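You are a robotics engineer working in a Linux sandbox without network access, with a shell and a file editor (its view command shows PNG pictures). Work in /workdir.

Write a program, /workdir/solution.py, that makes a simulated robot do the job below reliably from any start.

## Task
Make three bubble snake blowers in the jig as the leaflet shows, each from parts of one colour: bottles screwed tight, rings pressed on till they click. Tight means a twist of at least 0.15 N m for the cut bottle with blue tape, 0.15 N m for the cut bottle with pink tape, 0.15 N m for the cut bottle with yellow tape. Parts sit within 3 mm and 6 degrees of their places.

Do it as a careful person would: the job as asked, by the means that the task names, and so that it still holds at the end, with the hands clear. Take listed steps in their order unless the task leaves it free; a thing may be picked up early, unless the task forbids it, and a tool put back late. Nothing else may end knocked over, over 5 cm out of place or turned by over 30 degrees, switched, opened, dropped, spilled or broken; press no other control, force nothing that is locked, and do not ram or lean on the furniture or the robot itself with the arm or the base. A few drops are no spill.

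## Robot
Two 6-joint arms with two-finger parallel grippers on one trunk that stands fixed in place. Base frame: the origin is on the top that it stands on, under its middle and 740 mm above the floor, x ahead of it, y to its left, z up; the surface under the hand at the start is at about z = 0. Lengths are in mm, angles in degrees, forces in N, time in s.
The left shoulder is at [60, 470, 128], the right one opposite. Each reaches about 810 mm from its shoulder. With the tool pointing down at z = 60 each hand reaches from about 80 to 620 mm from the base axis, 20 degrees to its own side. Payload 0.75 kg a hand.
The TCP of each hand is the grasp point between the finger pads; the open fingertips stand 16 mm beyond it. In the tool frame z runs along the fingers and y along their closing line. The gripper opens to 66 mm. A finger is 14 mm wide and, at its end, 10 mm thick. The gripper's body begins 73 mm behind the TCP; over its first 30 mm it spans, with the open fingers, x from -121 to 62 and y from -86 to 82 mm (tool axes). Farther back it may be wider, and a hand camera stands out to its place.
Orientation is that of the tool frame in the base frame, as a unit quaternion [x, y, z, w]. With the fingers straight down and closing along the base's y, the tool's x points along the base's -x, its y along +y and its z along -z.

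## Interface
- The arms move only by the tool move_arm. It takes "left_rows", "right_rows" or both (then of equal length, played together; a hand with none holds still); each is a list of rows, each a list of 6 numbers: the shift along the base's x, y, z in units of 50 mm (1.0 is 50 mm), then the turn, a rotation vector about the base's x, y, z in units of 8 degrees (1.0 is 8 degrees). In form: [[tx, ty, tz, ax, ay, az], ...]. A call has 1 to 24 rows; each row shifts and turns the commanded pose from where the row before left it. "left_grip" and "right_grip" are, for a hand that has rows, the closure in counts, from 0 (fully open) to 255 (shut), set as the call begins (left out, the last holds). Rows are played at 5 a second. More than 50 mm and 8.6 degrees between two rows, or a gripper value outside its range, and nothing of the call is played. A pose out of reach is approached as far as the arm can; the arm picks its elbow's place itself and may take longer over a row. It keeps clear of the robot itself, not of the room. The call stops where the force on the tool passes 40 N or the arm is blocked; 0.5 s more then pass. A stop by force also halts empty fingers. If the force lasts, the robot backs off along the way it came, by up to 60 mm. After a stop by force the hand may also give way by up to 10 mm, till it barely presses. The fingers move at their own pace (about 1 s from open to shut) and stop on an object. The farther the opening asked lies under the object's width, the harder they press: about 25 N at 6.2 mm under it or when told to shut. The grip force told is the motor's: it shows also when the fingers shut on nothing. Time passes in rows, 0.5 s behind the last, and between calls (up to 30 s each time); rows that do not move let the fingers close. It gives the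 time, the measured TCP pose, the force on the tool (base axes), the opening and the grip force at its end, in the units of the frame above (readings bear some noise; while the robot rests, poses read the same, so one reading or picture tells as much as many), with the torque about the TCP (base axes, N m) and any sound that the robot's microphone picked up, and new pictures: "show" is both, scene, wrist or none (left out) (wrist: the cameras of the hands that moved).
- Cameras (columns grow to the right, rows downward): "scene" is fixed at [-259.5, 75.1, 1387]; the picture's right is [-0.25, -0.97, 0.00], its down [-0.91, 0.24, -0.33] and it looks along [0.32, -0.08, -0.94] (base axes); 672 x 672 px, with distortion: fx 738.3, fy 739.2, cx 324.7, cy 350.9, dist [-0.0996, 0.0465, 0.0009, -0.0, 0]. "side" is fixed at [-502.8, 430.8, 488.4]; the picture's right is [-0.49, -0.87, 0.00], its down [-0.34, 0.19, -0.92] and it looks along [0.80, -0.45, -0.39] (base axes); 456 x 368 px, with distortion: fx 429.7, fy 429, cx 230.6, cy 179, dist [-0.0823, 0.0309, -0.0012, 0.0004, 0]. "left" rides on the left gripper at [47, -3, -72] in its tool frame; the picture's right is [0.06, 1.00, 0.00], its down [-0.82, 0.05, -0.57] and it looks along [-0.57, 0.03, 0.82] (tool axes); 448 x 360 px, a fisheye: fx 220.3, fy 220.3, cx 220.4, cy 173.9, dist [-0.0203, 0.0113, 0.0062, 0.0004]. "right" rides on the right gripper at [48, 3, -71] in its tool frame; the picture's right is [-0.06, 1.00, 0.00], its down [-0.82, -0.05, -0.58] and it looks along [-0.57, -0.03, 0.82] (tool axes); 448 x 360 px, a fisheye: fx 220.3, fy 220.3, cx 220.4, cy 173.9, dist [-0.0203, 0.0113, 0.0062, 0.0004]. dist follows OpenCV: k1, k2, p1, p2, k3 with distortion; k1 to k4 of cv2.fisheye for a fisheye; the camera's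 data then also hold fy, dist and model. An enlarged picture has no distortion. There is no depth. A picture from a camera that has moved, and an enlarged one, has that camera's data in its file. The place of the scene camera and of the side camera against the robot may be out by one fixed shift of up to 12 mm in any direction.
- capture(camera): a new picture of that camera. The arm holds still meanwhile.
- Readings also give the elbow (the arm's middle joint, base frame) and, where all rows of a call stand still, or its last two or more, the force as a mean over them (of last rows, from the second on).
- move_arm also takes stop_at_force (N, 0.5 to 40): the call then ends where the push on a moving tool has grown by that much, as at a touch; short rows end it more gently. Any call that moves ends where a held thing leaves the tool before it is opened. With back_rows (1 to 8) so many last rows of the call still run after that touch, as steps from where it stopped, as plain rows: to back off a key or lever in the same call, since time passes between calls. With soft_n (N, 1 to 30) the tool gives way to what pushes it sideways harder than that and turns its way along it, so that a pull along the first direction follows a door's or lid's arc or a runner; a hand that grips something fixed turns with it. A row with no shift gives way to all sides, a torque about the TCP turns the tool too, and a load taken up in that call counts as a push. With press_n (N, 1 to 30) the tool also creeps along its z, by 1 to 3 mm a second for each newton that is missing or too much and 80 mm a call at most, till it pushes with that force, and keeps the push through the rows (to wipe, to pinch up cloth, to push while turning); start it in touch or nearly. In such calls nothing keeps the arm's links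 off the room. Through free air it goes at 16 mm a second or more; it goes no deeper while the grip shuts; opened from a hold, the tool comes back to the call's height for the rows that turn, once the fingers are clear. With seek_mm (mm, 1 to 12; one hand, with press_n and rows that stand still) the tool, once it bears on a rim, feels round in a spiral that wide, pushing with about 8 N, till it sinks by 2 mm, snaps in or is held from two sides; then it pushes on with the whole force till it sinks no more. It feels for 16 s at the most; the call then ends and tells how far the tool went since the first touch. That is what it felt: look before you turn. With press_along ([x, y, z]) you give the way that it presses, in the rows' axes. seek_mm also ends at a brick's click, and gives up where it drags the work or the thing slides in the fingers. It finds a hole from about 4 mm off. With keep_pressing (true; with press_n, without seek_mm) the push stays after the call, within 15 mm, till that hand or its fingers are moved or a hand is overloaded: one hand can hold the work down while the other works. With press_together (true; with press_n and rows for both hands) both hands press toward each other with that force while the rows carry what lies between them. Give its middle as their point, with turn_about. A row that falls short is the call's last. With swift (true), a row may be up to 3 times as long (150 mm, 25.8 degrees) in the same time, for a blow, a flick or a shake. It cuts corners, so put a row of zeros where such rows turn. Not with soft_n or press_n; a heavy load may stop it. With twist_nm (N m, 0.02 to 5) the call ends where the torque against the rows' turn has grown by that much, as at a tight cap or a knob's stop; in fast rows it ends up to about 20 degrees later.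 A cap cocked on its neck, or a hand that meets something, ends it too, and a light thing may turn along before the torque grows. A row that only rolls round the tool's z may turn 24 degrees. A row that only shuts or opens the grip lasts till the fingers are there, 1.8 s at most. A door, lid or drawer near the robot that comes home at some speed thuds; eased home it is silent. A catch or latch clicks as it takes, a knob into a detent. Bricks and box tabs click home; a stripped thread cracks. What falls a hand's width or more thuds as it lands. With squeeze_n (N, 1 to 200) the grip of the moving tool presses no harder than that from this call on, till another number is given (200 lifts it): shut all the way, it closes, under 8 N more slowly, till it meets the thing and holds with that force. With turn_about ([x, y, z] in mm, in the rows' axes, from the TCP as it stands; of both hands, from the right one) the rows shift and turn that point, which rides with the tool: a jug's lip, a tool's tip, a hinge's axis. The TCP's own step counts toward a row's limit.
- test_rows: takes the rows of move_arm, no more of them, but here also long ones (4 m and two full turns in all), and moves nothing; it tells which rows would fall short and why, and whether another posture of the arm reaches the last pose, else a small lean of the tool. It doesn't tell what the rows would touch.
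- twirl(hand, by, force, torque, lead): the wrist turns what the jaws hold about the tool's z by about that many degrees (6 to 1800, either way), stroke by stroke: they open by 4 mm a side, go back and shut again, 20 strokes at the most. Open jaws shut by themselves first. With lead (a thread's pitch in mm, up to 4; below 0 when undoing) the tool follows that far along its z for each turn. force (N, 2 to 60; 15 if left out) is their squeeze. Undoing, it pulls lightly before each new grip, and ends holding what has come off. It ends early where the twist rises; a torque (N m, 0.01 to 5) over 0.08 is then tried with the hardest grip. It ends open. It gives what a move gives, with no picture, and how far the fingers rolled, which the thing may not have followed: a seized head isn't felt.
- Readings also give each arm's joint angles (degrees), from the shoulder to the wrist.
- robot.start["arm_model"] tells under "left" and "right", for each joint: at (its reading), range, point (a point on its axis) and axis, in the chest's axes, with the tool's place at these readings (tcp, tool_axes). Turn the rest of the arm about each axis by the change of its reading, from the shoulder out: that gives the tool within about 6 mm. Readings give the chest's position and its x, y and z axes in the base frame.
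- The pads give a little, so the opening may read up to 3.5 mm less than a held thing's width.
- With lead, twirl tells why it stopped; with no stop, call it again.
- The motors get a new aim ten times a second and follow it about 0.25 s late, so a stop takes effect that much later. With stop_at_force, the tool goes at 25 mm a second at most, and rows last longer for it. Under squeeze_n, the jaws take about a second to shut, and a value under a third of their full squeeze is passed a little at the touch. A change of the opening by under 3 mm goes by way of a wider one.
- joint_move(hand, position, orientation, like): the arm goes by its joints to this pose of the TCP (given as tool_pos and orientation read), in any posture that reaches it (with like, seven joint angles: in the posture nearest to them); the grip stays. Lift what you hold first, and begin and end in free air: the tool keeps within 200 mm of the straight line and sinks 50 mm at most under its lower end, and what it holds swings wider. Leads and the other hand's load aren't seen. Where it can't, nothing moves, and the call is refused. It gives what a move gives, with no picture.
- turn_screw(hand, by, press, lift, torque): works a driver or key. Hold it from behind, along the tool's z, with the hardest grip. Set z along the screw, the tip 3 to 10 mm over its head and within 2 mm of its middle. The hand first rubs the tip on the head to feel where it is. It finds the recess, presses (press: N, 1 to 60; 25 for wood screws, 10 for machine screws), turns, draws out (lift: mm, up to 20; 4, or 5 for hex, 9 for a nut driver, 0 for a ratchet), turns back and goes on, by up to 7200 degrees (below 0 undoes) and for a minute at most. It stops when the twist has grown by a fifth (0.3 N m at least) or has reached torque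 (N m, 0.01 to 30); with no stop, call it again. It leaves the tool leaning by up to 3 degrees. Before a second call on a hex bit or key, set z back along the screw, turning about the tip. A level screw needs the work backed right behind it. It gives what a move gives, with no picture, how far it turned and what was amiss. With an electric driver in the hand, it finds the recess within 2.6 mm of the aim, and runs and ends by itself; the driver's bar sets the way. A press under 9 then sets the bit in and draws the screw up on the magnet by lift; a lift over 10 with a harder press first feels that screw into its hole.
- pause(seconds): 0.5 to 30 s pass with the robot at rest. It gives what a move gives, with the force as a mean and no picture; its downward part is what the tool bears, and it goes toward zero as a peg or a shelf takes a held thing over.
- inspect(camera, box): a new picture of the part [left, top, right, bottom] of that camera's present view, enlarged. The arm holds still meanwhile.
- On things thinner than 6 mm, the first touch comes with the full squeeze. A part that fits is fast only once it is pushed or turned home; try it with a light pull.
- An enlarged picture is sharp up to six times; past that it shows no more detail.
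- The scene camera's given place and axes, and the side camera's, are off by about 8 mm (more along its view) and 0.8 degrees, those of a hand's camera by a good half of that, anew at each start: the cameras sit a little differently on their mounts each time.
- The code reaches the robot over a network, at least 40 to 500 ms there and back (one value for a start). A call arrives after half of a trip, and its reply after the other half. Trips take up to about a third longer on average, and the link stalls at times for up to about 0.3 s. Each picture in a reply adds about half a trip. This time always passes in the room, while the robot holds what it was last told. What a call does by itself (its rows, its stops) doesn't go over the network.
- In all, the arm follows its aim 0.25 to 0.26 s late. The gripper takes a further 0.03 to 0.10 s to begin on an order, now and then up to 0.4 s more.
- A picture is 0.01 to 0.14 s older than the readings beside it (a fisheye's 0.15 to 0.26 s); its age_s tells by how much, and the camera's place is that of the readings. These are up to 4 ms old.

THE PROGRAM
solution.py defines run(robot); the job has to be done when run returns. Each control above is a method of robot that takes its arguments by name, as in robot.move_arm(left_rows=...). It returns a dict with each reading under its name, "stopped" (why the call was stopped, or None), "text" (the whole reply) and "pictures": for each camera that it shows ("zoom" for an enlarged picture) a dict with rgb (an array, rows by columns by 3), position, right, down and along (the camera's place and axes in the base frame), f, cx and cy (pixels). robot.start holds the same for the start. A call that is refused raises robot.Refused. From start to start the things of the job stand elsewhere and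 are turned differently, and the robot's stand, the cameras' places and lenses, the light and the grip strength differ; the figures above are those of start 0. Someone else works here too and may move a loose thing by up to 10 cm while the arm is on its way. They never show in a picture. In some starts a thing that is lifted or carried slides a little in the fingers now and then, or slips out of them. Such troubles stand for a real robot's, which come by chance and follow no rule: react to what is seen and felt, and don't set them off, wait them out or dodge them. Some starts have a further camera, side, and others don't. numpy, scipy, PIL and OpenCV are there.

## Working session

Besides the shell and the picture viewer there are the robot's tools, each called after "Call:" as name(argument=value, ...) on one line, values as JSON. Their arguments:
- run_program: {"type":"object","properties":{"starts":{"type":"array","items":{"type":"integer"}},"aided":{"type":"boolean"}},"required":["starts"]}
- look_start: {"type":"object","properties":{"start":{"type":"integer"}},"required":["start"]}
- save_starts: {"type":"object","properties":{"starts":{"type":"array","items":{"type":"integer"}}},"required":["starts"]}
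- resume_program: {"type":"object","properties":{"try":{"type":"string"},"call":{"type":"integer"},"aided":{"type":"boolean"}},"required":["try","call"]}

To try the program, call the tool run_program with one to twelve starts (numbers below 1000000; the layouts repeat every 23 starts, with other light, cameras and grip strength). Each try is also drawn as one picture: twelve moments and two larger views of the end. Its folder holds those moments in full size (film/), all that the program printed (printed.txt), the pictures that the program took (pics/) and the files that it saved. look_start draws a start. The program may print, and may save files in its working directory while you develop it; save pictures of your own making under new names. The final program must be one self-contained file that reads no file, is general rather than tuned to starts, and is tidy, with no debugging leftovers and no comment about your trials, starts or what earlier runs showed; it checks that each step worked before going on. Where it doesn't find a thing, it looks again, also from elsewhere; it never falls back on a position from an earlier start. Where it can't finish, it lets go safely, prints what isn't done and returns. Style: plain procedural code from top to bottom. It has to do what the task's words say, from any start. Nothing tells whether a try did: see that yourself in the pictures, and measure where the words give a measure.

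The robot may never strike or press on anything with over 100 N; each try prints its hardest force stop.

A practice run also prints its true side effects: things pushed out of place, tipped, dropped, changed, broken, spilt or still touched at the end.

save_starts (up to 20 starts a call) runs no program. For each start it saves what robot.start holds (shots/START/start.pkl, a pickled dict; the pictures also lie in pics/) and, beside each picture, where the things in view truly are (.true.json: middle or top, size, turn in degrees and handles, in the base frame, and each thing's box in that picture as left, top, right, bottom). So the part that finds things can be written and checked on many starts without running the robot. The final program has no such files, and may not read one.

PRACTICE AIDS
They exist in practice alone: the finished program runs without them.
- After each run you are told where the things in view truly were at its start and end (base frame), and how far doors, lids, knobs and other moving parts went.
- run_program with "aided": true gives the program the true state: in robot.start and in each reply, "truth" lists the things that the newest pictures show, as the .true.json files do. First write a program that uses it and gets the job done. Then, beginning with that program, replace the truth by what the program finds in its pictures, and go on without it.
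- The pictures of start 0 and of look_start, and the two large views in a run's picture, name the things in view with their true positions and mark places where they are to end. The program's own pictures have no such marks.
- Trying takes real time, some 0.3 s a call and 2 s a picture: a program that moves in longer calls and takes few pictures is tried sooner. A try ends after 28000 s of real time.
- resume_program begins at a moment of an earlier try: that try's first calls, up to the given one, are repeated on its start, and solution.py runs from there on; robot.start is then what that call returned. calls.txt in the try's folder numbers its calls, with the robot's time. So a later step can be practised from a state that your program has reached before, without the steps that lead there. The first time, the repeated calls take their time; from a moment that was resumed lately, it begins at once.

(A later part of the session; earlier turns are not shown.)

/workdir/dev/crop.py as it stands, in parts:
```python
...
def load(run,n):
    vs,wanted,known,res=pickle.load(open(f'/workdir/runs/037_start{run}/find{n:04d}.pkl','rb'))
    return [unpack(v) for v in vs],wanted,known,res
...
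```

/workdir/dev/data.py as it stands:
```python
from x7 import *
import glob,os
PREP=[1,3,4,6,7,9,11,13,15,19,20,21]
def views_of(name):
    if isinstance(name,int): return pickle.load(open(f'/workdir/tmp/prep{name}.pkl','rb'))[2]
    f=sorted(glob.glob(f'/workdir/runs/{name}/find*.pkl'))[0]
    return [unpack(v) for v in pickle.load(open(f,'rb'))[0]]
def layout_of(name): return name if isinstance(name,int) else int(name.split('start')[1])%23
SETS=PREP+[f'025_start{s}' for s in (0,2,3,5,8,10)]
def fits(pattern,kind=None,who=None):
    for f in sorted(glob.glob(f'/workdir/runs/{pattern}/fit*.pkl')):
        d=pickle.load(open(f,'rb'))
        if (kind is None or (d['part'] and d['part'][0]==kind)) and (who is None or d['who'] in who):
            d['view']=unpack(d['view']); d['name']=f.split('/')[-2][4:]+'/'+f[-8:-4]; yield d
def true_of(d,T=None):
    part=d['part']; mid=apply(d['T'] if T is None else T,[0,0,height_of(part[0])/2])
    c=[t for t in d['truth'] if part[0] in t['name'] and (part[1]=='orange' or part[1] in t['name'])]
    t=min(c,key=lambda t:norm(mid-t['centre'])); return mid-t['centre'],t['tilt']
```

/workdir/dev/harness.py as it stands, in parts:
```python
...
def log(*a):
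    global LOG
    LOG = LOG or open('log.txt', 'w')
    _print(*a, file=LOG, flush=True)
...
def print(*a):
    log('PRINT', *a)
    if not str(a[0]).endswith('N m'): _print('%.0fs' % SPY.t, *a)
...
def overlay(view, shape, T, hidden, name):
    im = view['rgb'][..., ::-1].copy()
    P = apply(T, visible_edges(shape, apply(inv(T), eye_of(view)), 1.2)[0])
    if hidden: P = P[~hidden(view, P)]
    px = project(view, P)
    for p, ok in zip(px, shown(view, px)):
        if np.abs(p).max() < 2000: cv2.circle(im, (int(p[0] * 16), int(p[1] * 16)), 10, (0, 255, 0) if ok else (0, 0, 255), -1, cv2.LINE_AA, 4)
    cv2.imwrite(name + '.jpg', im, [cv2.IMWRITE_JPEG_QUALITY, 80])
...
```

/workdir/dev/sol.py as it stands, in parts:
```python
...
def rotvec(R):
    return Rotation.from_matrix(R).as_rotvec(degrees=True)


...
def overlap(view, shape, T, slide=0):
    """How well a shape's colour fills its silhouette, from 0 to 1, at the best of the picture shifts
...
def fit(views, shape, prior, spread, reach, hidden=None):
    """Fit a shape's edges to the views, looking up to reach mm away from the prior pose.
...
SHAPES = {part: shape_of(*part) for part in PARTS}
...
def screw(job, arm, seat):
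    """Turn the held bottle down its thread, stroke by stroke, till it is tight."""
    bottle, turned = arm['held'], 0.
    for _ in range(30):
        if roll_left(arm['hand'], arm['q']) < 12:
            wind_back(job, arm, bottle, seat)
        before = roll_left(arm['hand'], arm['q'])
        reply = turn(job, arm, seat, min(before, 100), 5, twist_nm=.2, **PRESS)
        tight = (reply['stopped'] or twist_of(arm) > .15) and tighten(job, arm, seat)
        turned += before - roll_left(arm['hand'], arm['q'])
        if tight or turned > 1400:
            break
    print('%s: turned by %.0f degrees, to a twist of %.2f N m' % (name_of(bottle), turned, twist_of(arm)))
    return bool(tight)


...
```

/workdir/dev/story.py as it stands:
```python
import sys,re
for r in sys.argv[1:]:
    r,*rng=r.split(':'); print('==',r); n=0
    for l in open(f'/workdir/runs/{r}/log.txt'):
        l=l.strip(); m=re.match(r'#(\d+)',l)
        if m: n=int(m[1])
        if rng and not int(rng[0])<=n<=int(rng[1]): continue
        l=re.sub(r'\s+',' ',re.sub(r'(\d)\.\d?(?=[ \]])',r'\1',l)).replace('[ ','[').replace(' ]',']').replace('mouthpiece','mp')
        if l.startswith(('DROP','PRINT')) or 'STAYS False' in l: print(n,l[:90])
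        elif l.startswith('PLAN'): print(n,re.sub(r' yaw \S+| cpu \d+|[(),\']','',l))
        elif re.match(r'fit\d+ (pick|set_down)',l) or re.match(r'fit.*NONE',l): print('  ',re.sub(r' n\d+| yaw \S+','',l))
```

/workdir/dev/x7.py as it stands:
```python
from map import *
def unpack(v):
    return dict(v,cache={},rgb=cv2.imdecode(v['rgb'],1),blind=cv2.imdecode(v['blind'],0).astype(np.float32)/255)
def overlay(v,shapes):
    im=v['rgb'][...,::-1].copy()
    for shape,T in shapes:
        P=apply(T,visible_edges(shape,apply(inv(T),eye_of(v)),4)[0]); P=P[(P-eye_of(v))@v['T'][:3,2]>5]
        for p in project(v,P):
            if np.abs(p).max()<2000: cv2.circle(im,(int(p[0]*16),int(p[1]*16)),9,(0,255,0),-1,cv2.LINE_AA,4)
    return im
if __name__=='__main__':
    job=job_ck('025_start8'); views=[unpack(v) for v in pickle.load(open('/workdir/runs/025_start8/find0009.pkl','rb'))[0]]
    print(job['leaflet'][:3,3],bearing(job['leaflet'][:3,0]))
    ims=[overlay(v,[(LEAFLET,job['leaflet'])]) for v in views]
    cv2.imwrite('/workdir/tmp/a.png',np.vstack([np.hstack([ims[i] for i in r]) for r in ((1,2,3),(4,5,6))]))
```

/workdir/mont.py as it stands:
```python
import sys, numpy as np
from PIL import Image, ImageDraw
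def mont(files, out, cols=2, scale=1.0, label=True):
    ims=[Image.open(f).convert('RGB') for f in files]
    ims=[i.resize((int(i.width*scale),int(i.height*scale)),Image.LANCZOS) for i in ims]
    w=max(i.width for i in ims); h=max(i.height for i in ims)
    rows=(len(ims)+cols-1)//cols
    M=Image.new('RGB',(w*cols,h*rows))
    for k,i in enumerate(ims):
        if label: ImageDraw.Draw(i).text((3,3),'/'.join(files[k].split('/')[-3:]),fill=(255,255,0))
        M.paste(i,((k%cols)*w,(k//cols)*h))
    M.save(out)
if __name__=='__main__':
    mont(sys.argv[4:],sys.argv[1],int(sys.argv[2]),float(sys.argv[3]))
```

```bash
cd /workdir; grep -h "N m" runs/039*/log.txt | sed 's/PRINT //; s/ bottle: turned by//; s/ degrees, to a twist of//; s/ N m//' | tr '\n' ';'; echo; cat > dev/seg.py <<'EOF'
import sys,re
r,a,b=sys.argv[1].split(':'); n=0; full=len(sys.argv)>2
for l in open(f'/workdir/runs/{r}/log.txt'):
    m=re.match(r'#(\d+)',l)
    if m: n=int(m[1])
    if int(a)<=n<=int(b) and (full or not m or 'lower' in l or 'heard' in l): print(re.sub(r'\s+',' ',l).replace('[ ','[')[:200])
EOF
python3 dev/story.py 039_start302 | grep -B3 -A3 PRINT | cut -c1-200
```

```text
blue 738 0.32;pink 761 0.33;yellow 755 0.29;pink 825 0.31;yellow 757 0.36;blue 801 0.33;blue 743 0.32;pink 750 0.43;yellow 753 0.27;blue 757 0.44;pink 776 0.38;yellow 740 0.40;blue 774 0.27;pink 772 0.32;yellow 749 0.31;pink 738 0.35;blue 733 0.43;yellow 761 0.44;pink 788 0.41;blue 755 0.36;yellow 812 0.34;blue 755 0.35;pink 756 0.26;yellow 740 0.23;
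   fit0227 pick valve-orange ok sup 0.47 match 0.93 moved [0 1 -0] [0 -0 1] -> [95 314 -0] lean [-0 -0]
260 PLAN bottle blue at [211 180 21] lean [-52 -21] cost 12 left tilt 44 socket None -> [210 75 0] lean [0 0]
   fit0266 pick bottle-blue ok sup 0.21 match 0.86 moved [0 0 4] [1 -3 0] -> [212 180 26] lean [-52 -22]
278 PRINT the fingers did not get down round the blue bottle
278 PLAN bottle blue at [212 180 26] lean [-52 -22] cost 12 left tilt 48 socket None -> [405 420 0] lean [0 0]
   fit0284 pick bottle-blue ok sup 0.26 match 0.42 moved [-2 0 -1] [0 2 -0] -> [210 180 24] lean [-52 -22]
   fit0308 set_down bottle-blue ok sup 0.28 match 0.16 moved [0 1 0] [0 -0 0] -> [404 422 0] lean [-0 -0]
308 PLAN bottle blue at [404 422 0] lean [0 0] cost 2 left tilt 0 socket blue -> [305 51 43] lean [0 -0]
   fit0313 pick bottle-blue ok sup 0.27 match 0.36 moved [-0 -1 0] [-0 0 0] -> [403 420 0] lean [0 0]
364 PRINT blue bottle: turned by 743 degrees, to a twist of 0.32 N m
366 PLAN bottle pink at [347 361 -1] lean [0 0] cost 6 left tilt 15 socket None -> [210 -45 0] lean [0 0]
   fit0371 pick bottle-pink ok sup 0.23 match 0.50 moved [-0 0 1] [-0 -0 0] -> [347 361 -0] lean [-0 0]
   fit0398 set_down bottle-pink ok sup 0.27 match 0.55 moved [-0 1 -0] [0 -0 0] -> [210 -45 -0] lean [-0 -0]
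398 PLAN bottle pink at [210 -45 -0] lean [0 0] cost 2 right tilt 0 socket pink -> [304 -53 43] lean [0 -0]
   fit0405 pick bottle-pink ok sup 0.29 match 0.21 moved [-1 0 -0] [0 0 -0] -> [208 -45 -0] lean [0 -0]
450 PRINT pink bottle: turned by 750 degrees, to a twist of 0.43 N m
452 PLAN bottle yellow at [367 249 25] lean [-57 -2] cost 12 left tilt 46 socket None -> [210 -45 0] lean [0 0]
   fit0460 pick bottle-yellow ok sup 0.24 match 0.88 moved [-1 -0 -1] [0 1 0] -> [365 248 24] lean [-57 -3]
   fit0484 set_down bottle-yellow ok sup 0.24 match 0.88 moved [-3 3 -0] [-0 -1 0] -> [207 -40 -0] lean [-1 0]
484 PLAN bottle yellow at [207 -40 -0] lean [0 0] cost 2 right tilt 0 socket yellow -> [302 -158 43] lean [0 -0]
   fit0491 pick bottle-yellow ok sup 0.34 match 0.36 moved [-1 -0 0] [0 -0 -0] -> [205 -40 -0] lean [-0 -0]
544 PRINT yellow bottle: turned by 753 degrees, to a twist of 0.27 N m
546 PLAN hood pink at [158 15 -0] lean [0 0] cost 2 right tilt 0 socket pink -> [304 -54 139] lean [0 -0]
   fit0551 pick hood-pink ok sup 0.35 match 0.82 moved [-0 0 -0] [0 -0 1] -> [157 16 -0] lean [-0 -0]
575 PLAN hood yellow at [184 -229 -1] lean [0 0] cost 2 right tilt 0 socket yellow -> [303 -159 139] lean [0 -0]
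--
   fit0638 pick ring-yellow ok sup 0.45 match 0.69 moved [-0 -0 0] [-0 0 -0] -> [138 -85 -0] lean [0 0]
658 PLAN ring pink at [321 -409 -1] lean [0 0] cost 3 right tilt 0 socket pink -> [304 -54 150] lean [0 -0]
   fit0663 pick ring-pink ok sup 0.28 match 0.86 moved [0 0 0] [0 1 2] -> [321 -408 -1] lean [1 -0]
765 PRINT the pink ring does not go home
   fit0782 set_down ring-pink ok sup 0.35 match 0.47 moved [-1 -2 -0] [-1 0 1] -> [163 136 -0] lean [0 1]
782 PLAN ring pink at [163 136 -0] lean [0 0] cost 4 right tilt 15 socket pink -> [304 -54 150] lean [0 -0]
   fit0786 pick ring-pink ok sup 0.39 match 0.57 moved [0 0 -0] [-0 -0 -4] -> [163 136 -0] lean [-0 0]
814 PLAN ring blue at [423 -192 -0] lean [0 0] cost 5 right tilt 30 socket blue -> [305 51 150] lean [0 -0]
   fit0820 pick ring-blue ok sup 0.47 match 0.88 moved [-0 0 0] [-0 0 0] -> [423 -192 -0] lean [0 0]
853 PRINT All three blowers are assembled.
```

```bash
cd /workdir; python3 dev/seg.py 039_start302:660:712 | grep -v "travel miss" | cut -c1-170; cd runs/039_start302;  python3 ../../mont.py /workdir/tmp/c.png 4 0.7 $(ls fit06[6-9]*.jpg fit07[01]*.jpg fit079*.jpg fit080*.jpg)
```

```text
 fit0663 pick ring-pink ok n10 sup 0.28 match 0.86 moved [0.1 0.4 0. ] [0.4 1. 2.3] -> [321.5 -408.9 -1.2] lean [1.1 -0.4] yaw 2.4 
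 settle miss [-0.6 -0.3 3.7] [-0.2 0.2 -0.3] 
 settle miss [0.7 0.1 1. ] [-0.1 0.1 0.1] 
 fit0676 sight_seat hood-pink ok n10 sup 0.42 match 0.89 moved [-2. -0.3 1. ] [-0. -0.3 -0.6] -> [302. -54.3 140.6] lean [-0.2 -0. ] yaw -20.9 
 fit0680 measure_in_hand ring-pink ok n22 sup 0.27 match 0.65 moved [7.6 10. -11.5] [-3.9 2. 0.1] -> [310.4 -44.1 163.8] lean [2.6 4.5] yaw 39.5 
 settle miss [0.4 -0. 1. ] [-0. -0.1 -0. ] 
#684 1333s lower<push_home right_rows=4 | [294.2 -53. 187.1] F[7 11 3] Tq[-0.18, 0.04, -0.01] w58.7 g19 
 lower to 6.0 got 5.7 off [-1.1 0.3] 
#685 1334s lower<push_home right_rows=2 | [294.4 -52.7 181.6] F[5 10 2] Tq[-0.18, 0.07, -0.02] w58.7 g19 
 lower to 0.0 got 0.2 off [-0.9 0.6] 
#686 1335s lower<push_home right_rows=2 | [294.2 -53.2 179.4] F[5 10 5] Tq[-0.16, 0.07, -0.02] w58.7 g19 
 lower to -4.0 got -2.0 off [-1. 0.3] 
#687 1336s lower<push_home right_rows=3 | [295.5 -53.6 175.2] F[2 4 10] Tq[-0.23, -0.12, -0.01] w58.4 g19 
 lower to -9.0 got -6.2 off [0.5 0.1] 
#688 1338s lower<push_home right_rows=4 | [296.1 -53.8 170.9] F[2 3 11] Tq[-0.21, -0.06, -0.01] w58.4 g18 
 lower to -16.0 got -10.4 off [1.1 -0. ] 
 fit0693 sight_seat hood-pink ok n10 sup 0.47 match 0.85 moved [-1.3 0.7 0.6] [-0.2 0.1 -0.2] -> [302.8 -53.3 140.2] lean [0.1 0.2] yaw -20.5 
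 fit0698 measure_in_hand ring-pink ok n22 sup 0.24 match 0.52 moved [0.1 1.6 4.2] [2.7 -2.6 0.1] -> [301.3 -55.1 194.3] lean [-2.9 -3.1] yaw 39.9 
 settle miss [-0.1 -0.7 0.5] [-0.4 0.4 -0.1] 
#701 1359s lower<push_home right_rows=4 | [297.5 -53.2 182.3] F[5 11 3] Tq[-0.22, 0.04, 0.0] w57.9 g18 
 lower to 6.0 got 5.0 off [1. 0.5] 
#702 1360s lower<push_home right_rows=2 | [297.4 -53.3 175.7] F[5 10 3] Tq[-0.18, 0.02, -0.02] w57.9 g18 
 lower to 0.0 got -1.6 off [0.9 0.4] 
#703 1361s lower<push_home right_rows=1 | [297.8 -52.8 173.6] F[6 10 3] Tq[-0.18, 0.06, -0.01] w57.9 g18 
 lower to -4.0 got -3.7 off [1.3 1. ] 
#704 1362s lower<push_home right_rows=2 | [297.4 -52.9 170.8] F[6 10 5] Tq[-0.07, 0.1, 0.0] w57.9 g18 
 lower to -9.0 got -6.5 off [1. 1.1] 
#705 1363s lower<push_home right_rows=4 | [297.3 -52.9 169.4] F[5 8 9] Tq[-0.09, 0.09, 0.01] w57.9 g18 
 lower to -16.0 got -7.8 off [1.1 1.5] 
 fit0710 sight_seat hood-pink ok n10 sup 0.33 match 0.59 moved [-0.9 0.6 0.2] [0.3 -0.3 -0.1] -> [303.1 -53.3 139.7] lean [-0.2 -0.3] yaw -20.4 
```

View /workdir/tmp/c.png

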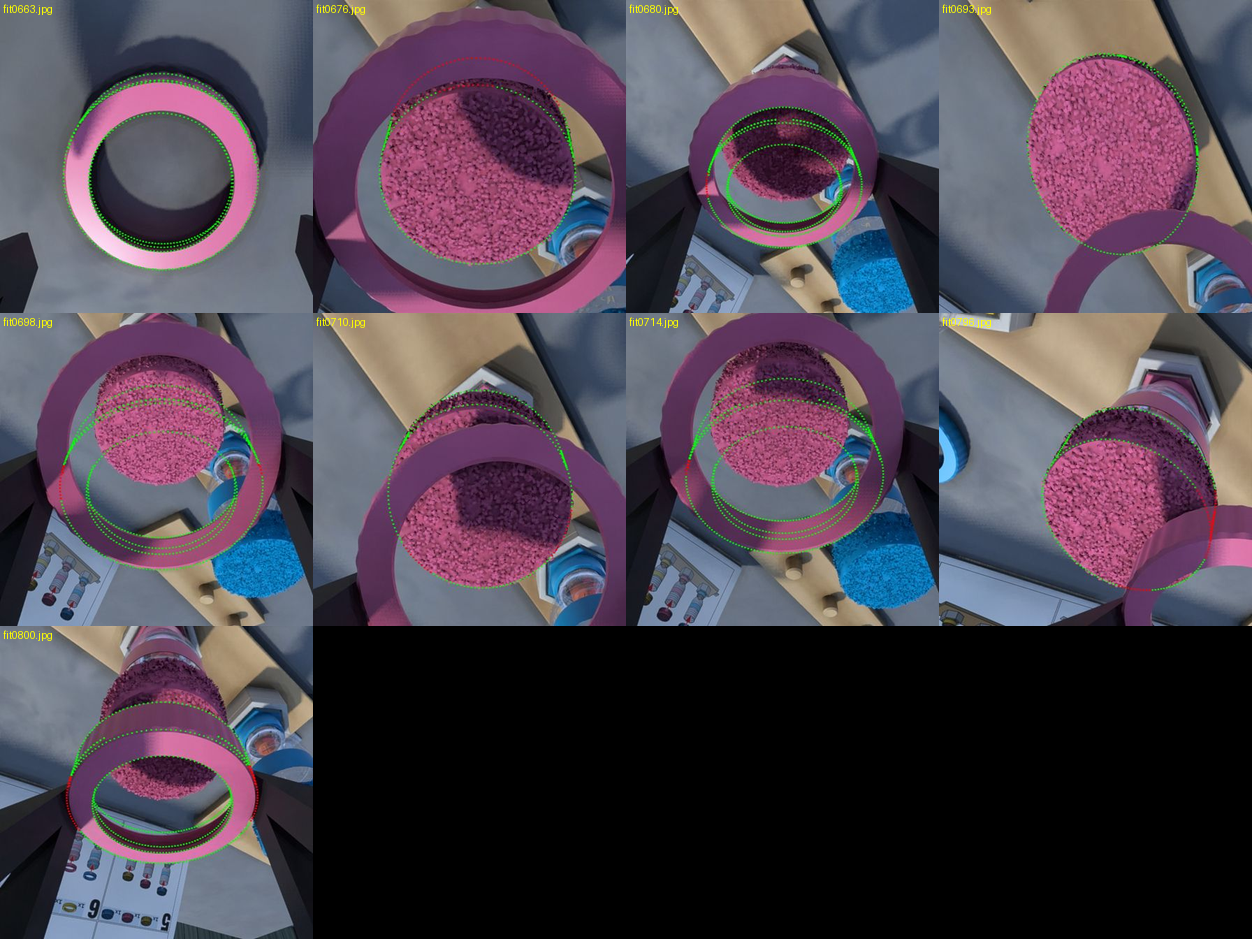

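```bash
cd /workdir; cat > dev/t31.py <<'EOF'
from data import *
ims=[]
for n in ('0680','0698'):
    d=pickle.load(open(f'/workdir/runs/039_start302/fit{n}.pkl','rb')); v=unpack(d['view']); sh=SHAPES[d['part']]
    ims.append(overlay(v,[(sh,d['prior'])])); R=[]
    for i,s in enumerate(d['starts']):
        for reach in (6,3):
            T,sup=fit([v],sh,s,d['spread'],reach); R.append((sup,T))
            print(i,reach,'%.2f %.2f'%(sup,overlap(v,sh,T)[0]),(T-d['prior'])[:3,3].round(),round(norm(rotvec(T[:3,:3]@d['prior'][:3,:3].T))),end=' | ')
    print()
    ims.append(overlay(v,[(sh,max(R,key=lambda r:r[0])[1])]))
cv2.imwrite('/workdir/tmp/c.png',np.hstack(ims))
EOF
cd dev; OMP_NUM_THREADS=1 python3 t31.py; python3 seg.py 039_start302:664:680 full | grep "^#" | cut -c1-150
```

```text
0 6 0.29 0.28 [ 0. -1.  2.] 5 | 0 3 0.29 0.28 [ 0. -1.  2.] 4 | 1 6 0.25 0.32 [ 0. -1. -1.] 8 | 1 3 0.31 0.27 [-0. -2.  2.] 1 | 2 6 0.30 0.28 [ 0. -1.  2.] 4 | 2 3 0.31 0.28 [ 0. -2.  2.] 4 | 3 6 0.26 0.32 [ 0. -1. -1.] 8 | 3 3 0.04 0.04 [-2. -8. -4.] 1 | 4 6 0.27 0.65 [  8.  10. -12.] 4 | 4 3 0.27 0.64 [  8.  10. -12.] 3 | 5 6 0.32 0.27 [-0. -2.  2.] 2 | 5 3 0.32 0.27 [-0. -2.  2.] 2 | 6 6 0.25 0.32 [ 0. -1. -1.] 8 | 6 3 0.25 0.32 [ 0. -1. -1.] 9 | 7 6 0.17 0.29 [-1. -2.  5.] 10 | 7 3 0.13 0.21 [-1. -3.  4.] 22 | 8 6 0.27 0.32 [ 0. -1. -1.] 9 | 8 3 0.27 0.32 [ 0. -1. -1.] 8 | 9 6 0.11 0.23 [-2. -4.  6.] 24 | 9 3 0.13 0.21 [-2. -4.  4.] 25 | 10 6 0.14 0.24 [ 1.  1. -1.] 16 | 10 3 0.27 0.31 [ 0. -0. -1.] 9 | 
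0 6 0.24 0.52 [0. 2. 4.] 4 | 0 3 0.23 0.53 [-1.  0.  6.] 4 | 1 6 0.23 0.49 [2. 1. 3.] 6 | 1 3 0.06 0.26 [ 2. -0. -8.] 2 | 2 6 0.22 0.52 [1. 3. 4.] 1 | 2 3 0.22 0.52 [0. 2. 4.] 3 | 3 6 0.20 0.53 [-3. -4.  8.] 7 | 3 3 0.08 0.31 [-3. -4. -3.] 2 | 4 6 0.25 0.49 [5. 6. 1.] 4 | 4 3 0.26 0.48 [5. 6. 0.] 4 | 5 6 0.20 0.52 [0. 1. 5.] 1 | 5 3 0.07 0.35 [-3. -4.  0.] 12 | 6 6 0.24 0.51 [1. 2. 4.] 4 | 6 3 0.24 0.51 [-0.  1.  4.] 5 | 7 6 0.10 0.37 [  3. -10.  -5.] 22 | 7 3 0.08 0.29 [-4. -5. -7.] 22 | 8 6 0.23 0.49 [2. 2. 3.] 5 | 8 3 0.21 0.48 [2. 3. 2.] 6 | 9 6 0.18 0.56 [  1. -15. -11.] 37 | 9 3 0.11 0.38 [ -5.  -7. -10.] 27 | 10 6 0.11 0.38 [ 5.  8. -5.] 18 | 10 3 0.12 0.26 [5. 6. 5.] 26 | 
#664 1304s settle<pick right_rows=2 | [330.8 -403.3 44.3] F[-6 -2 0] Tq[-0.03, -0.03, 0.02] w66.0 g0 
#665 1305s settle<pick right_rows=3 | [331.3 -403.9 23.2] F[1 1 3] Tq[-0.09, 0.18, 0.05] w66.0 g0 
#666 1306s settle<pick right_rows=1 | [330.2 -404. 17.8] F[1 0 3] Tq[-0.03, 0.13, 0.02] w66.0 g0 
#667 1307s settle<pick right_rows=1 | [330.1 -403.7 16.2] F[-3 -2 5] Tq[-0.14, 0.13, -0.07] w66.0 g0 
#668 1307s settle<pick right_rows=1 | [330.3 -403.6 16.1] F[-7 -3 9] Tq[-0.32, -0.06, -0.16] w66.0 g0 
#669 1308s settle<pick right_rows=1 | [332. -402.8 17.7] F[-1 -1 -3] Tq[-0.1, 0.07, 0.04] w66.0 g0 
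#670 1309s set_fingers<take_hold right_rows=1 squeeze_n=20 right_grip=255 | [333.2 -402.1 17.9] F[2 0 0] Tq[-0.02, 0.07, -0.03] w58.7 g19 
#671 1311s lift<pick right_rows=5 | [334.5 -401.1 53.1] F[0 0 -5] Tq[0.0, -0.19, 0.04] w58.7 g20 
#672 1317s travel<sight_seat right_rows=24 | [302.6 -64.7 244.1] F[-5 -10 -7] Tq[0.12, -0.16, 0.0] w58.7 g20 
#673 1318s travel<sight_seat right_rows=1 | [292.8 -55. 227.9] F[-6 -9 -5] Tq[0.2, -0.02, 0.0] w58.7 g20 
#674 1318s travel<sight_seat right_rows=1 | [293. -53. 212.5] F[-2 -3 -1] Tq[0.11, -0.14, -0.03] w58.7 g19 
#675 1319s zoom<find_closely right_rows=1 | [292.9 -53. 212.2] F[-3 -2 0] Tq[0.06, -0.11, -0.03] w58.7 g19 
#676 1319s zoom<find_closely inspect camera=right 
#677 1322s travel<bring_over right_rows=2 | [304.7 -40.8 193.6] F[-5 -9 -4] Tq[-0.08, 0.05, 0.0] w58.7 g20 
#678 1323s measure_in_hand<bring_over right_rows=1 | [304.8 -40.6 193.7] F[-6 -10 -3] Tq[-0.04, 0.02, 0.02] w58.7 g19 
#679 1324s zoom<find_closely right_rows=1 | [304.9 -40.5 193.7] F[-5 -9 -4] Tq[-0.07, 0.04, 0.03] w58.7 g19 
#680 1324s zoom<find_closely inspect camera=right 
```

View /workdir/tmp/c.png

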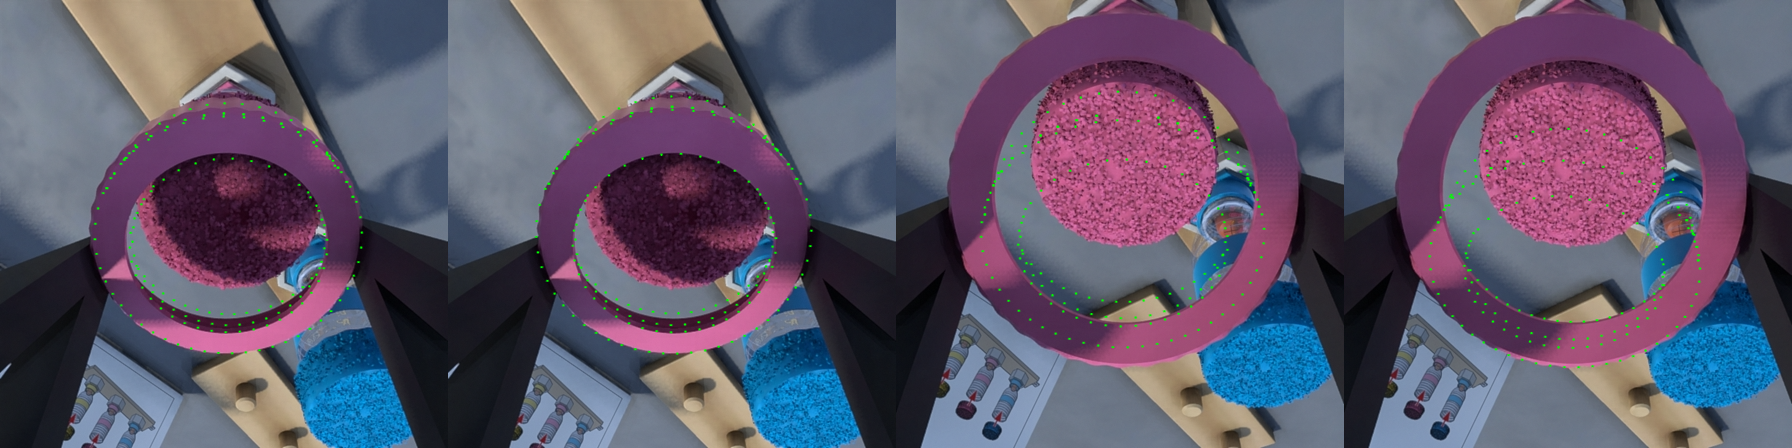

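```bash
cd /workdir && wc -l src/* && cat build.py
```

```text
  188 src/a_geometry.py
  166 src/b_shapes.py
  178 src/c_vision.py
  186 src/d_map.py
   60 src/e_find.py
   73 src/e_furniture.py
  315 src/f_motion.py
  204 src/g_plan.py
  103 src/h_survey.py
  402 src/i_skills.py
   94 src/j_job.py
 1969 total
import glob,sys
def source(): return ''.join(open(f).read() for f in sorted(glob.glob('/workdir/src/*.py')))
if __name__=='__main__':
    s=source().rstrip()+'\n'
    open('/workdir/dev/sol.py','w').write(s)
    if len(sys.argv)>1: open('/workdir/solution.py','w').write(s+''.join('\n\n'+open(f).read() for f in sys.argv[1:] if f!='final'))
```

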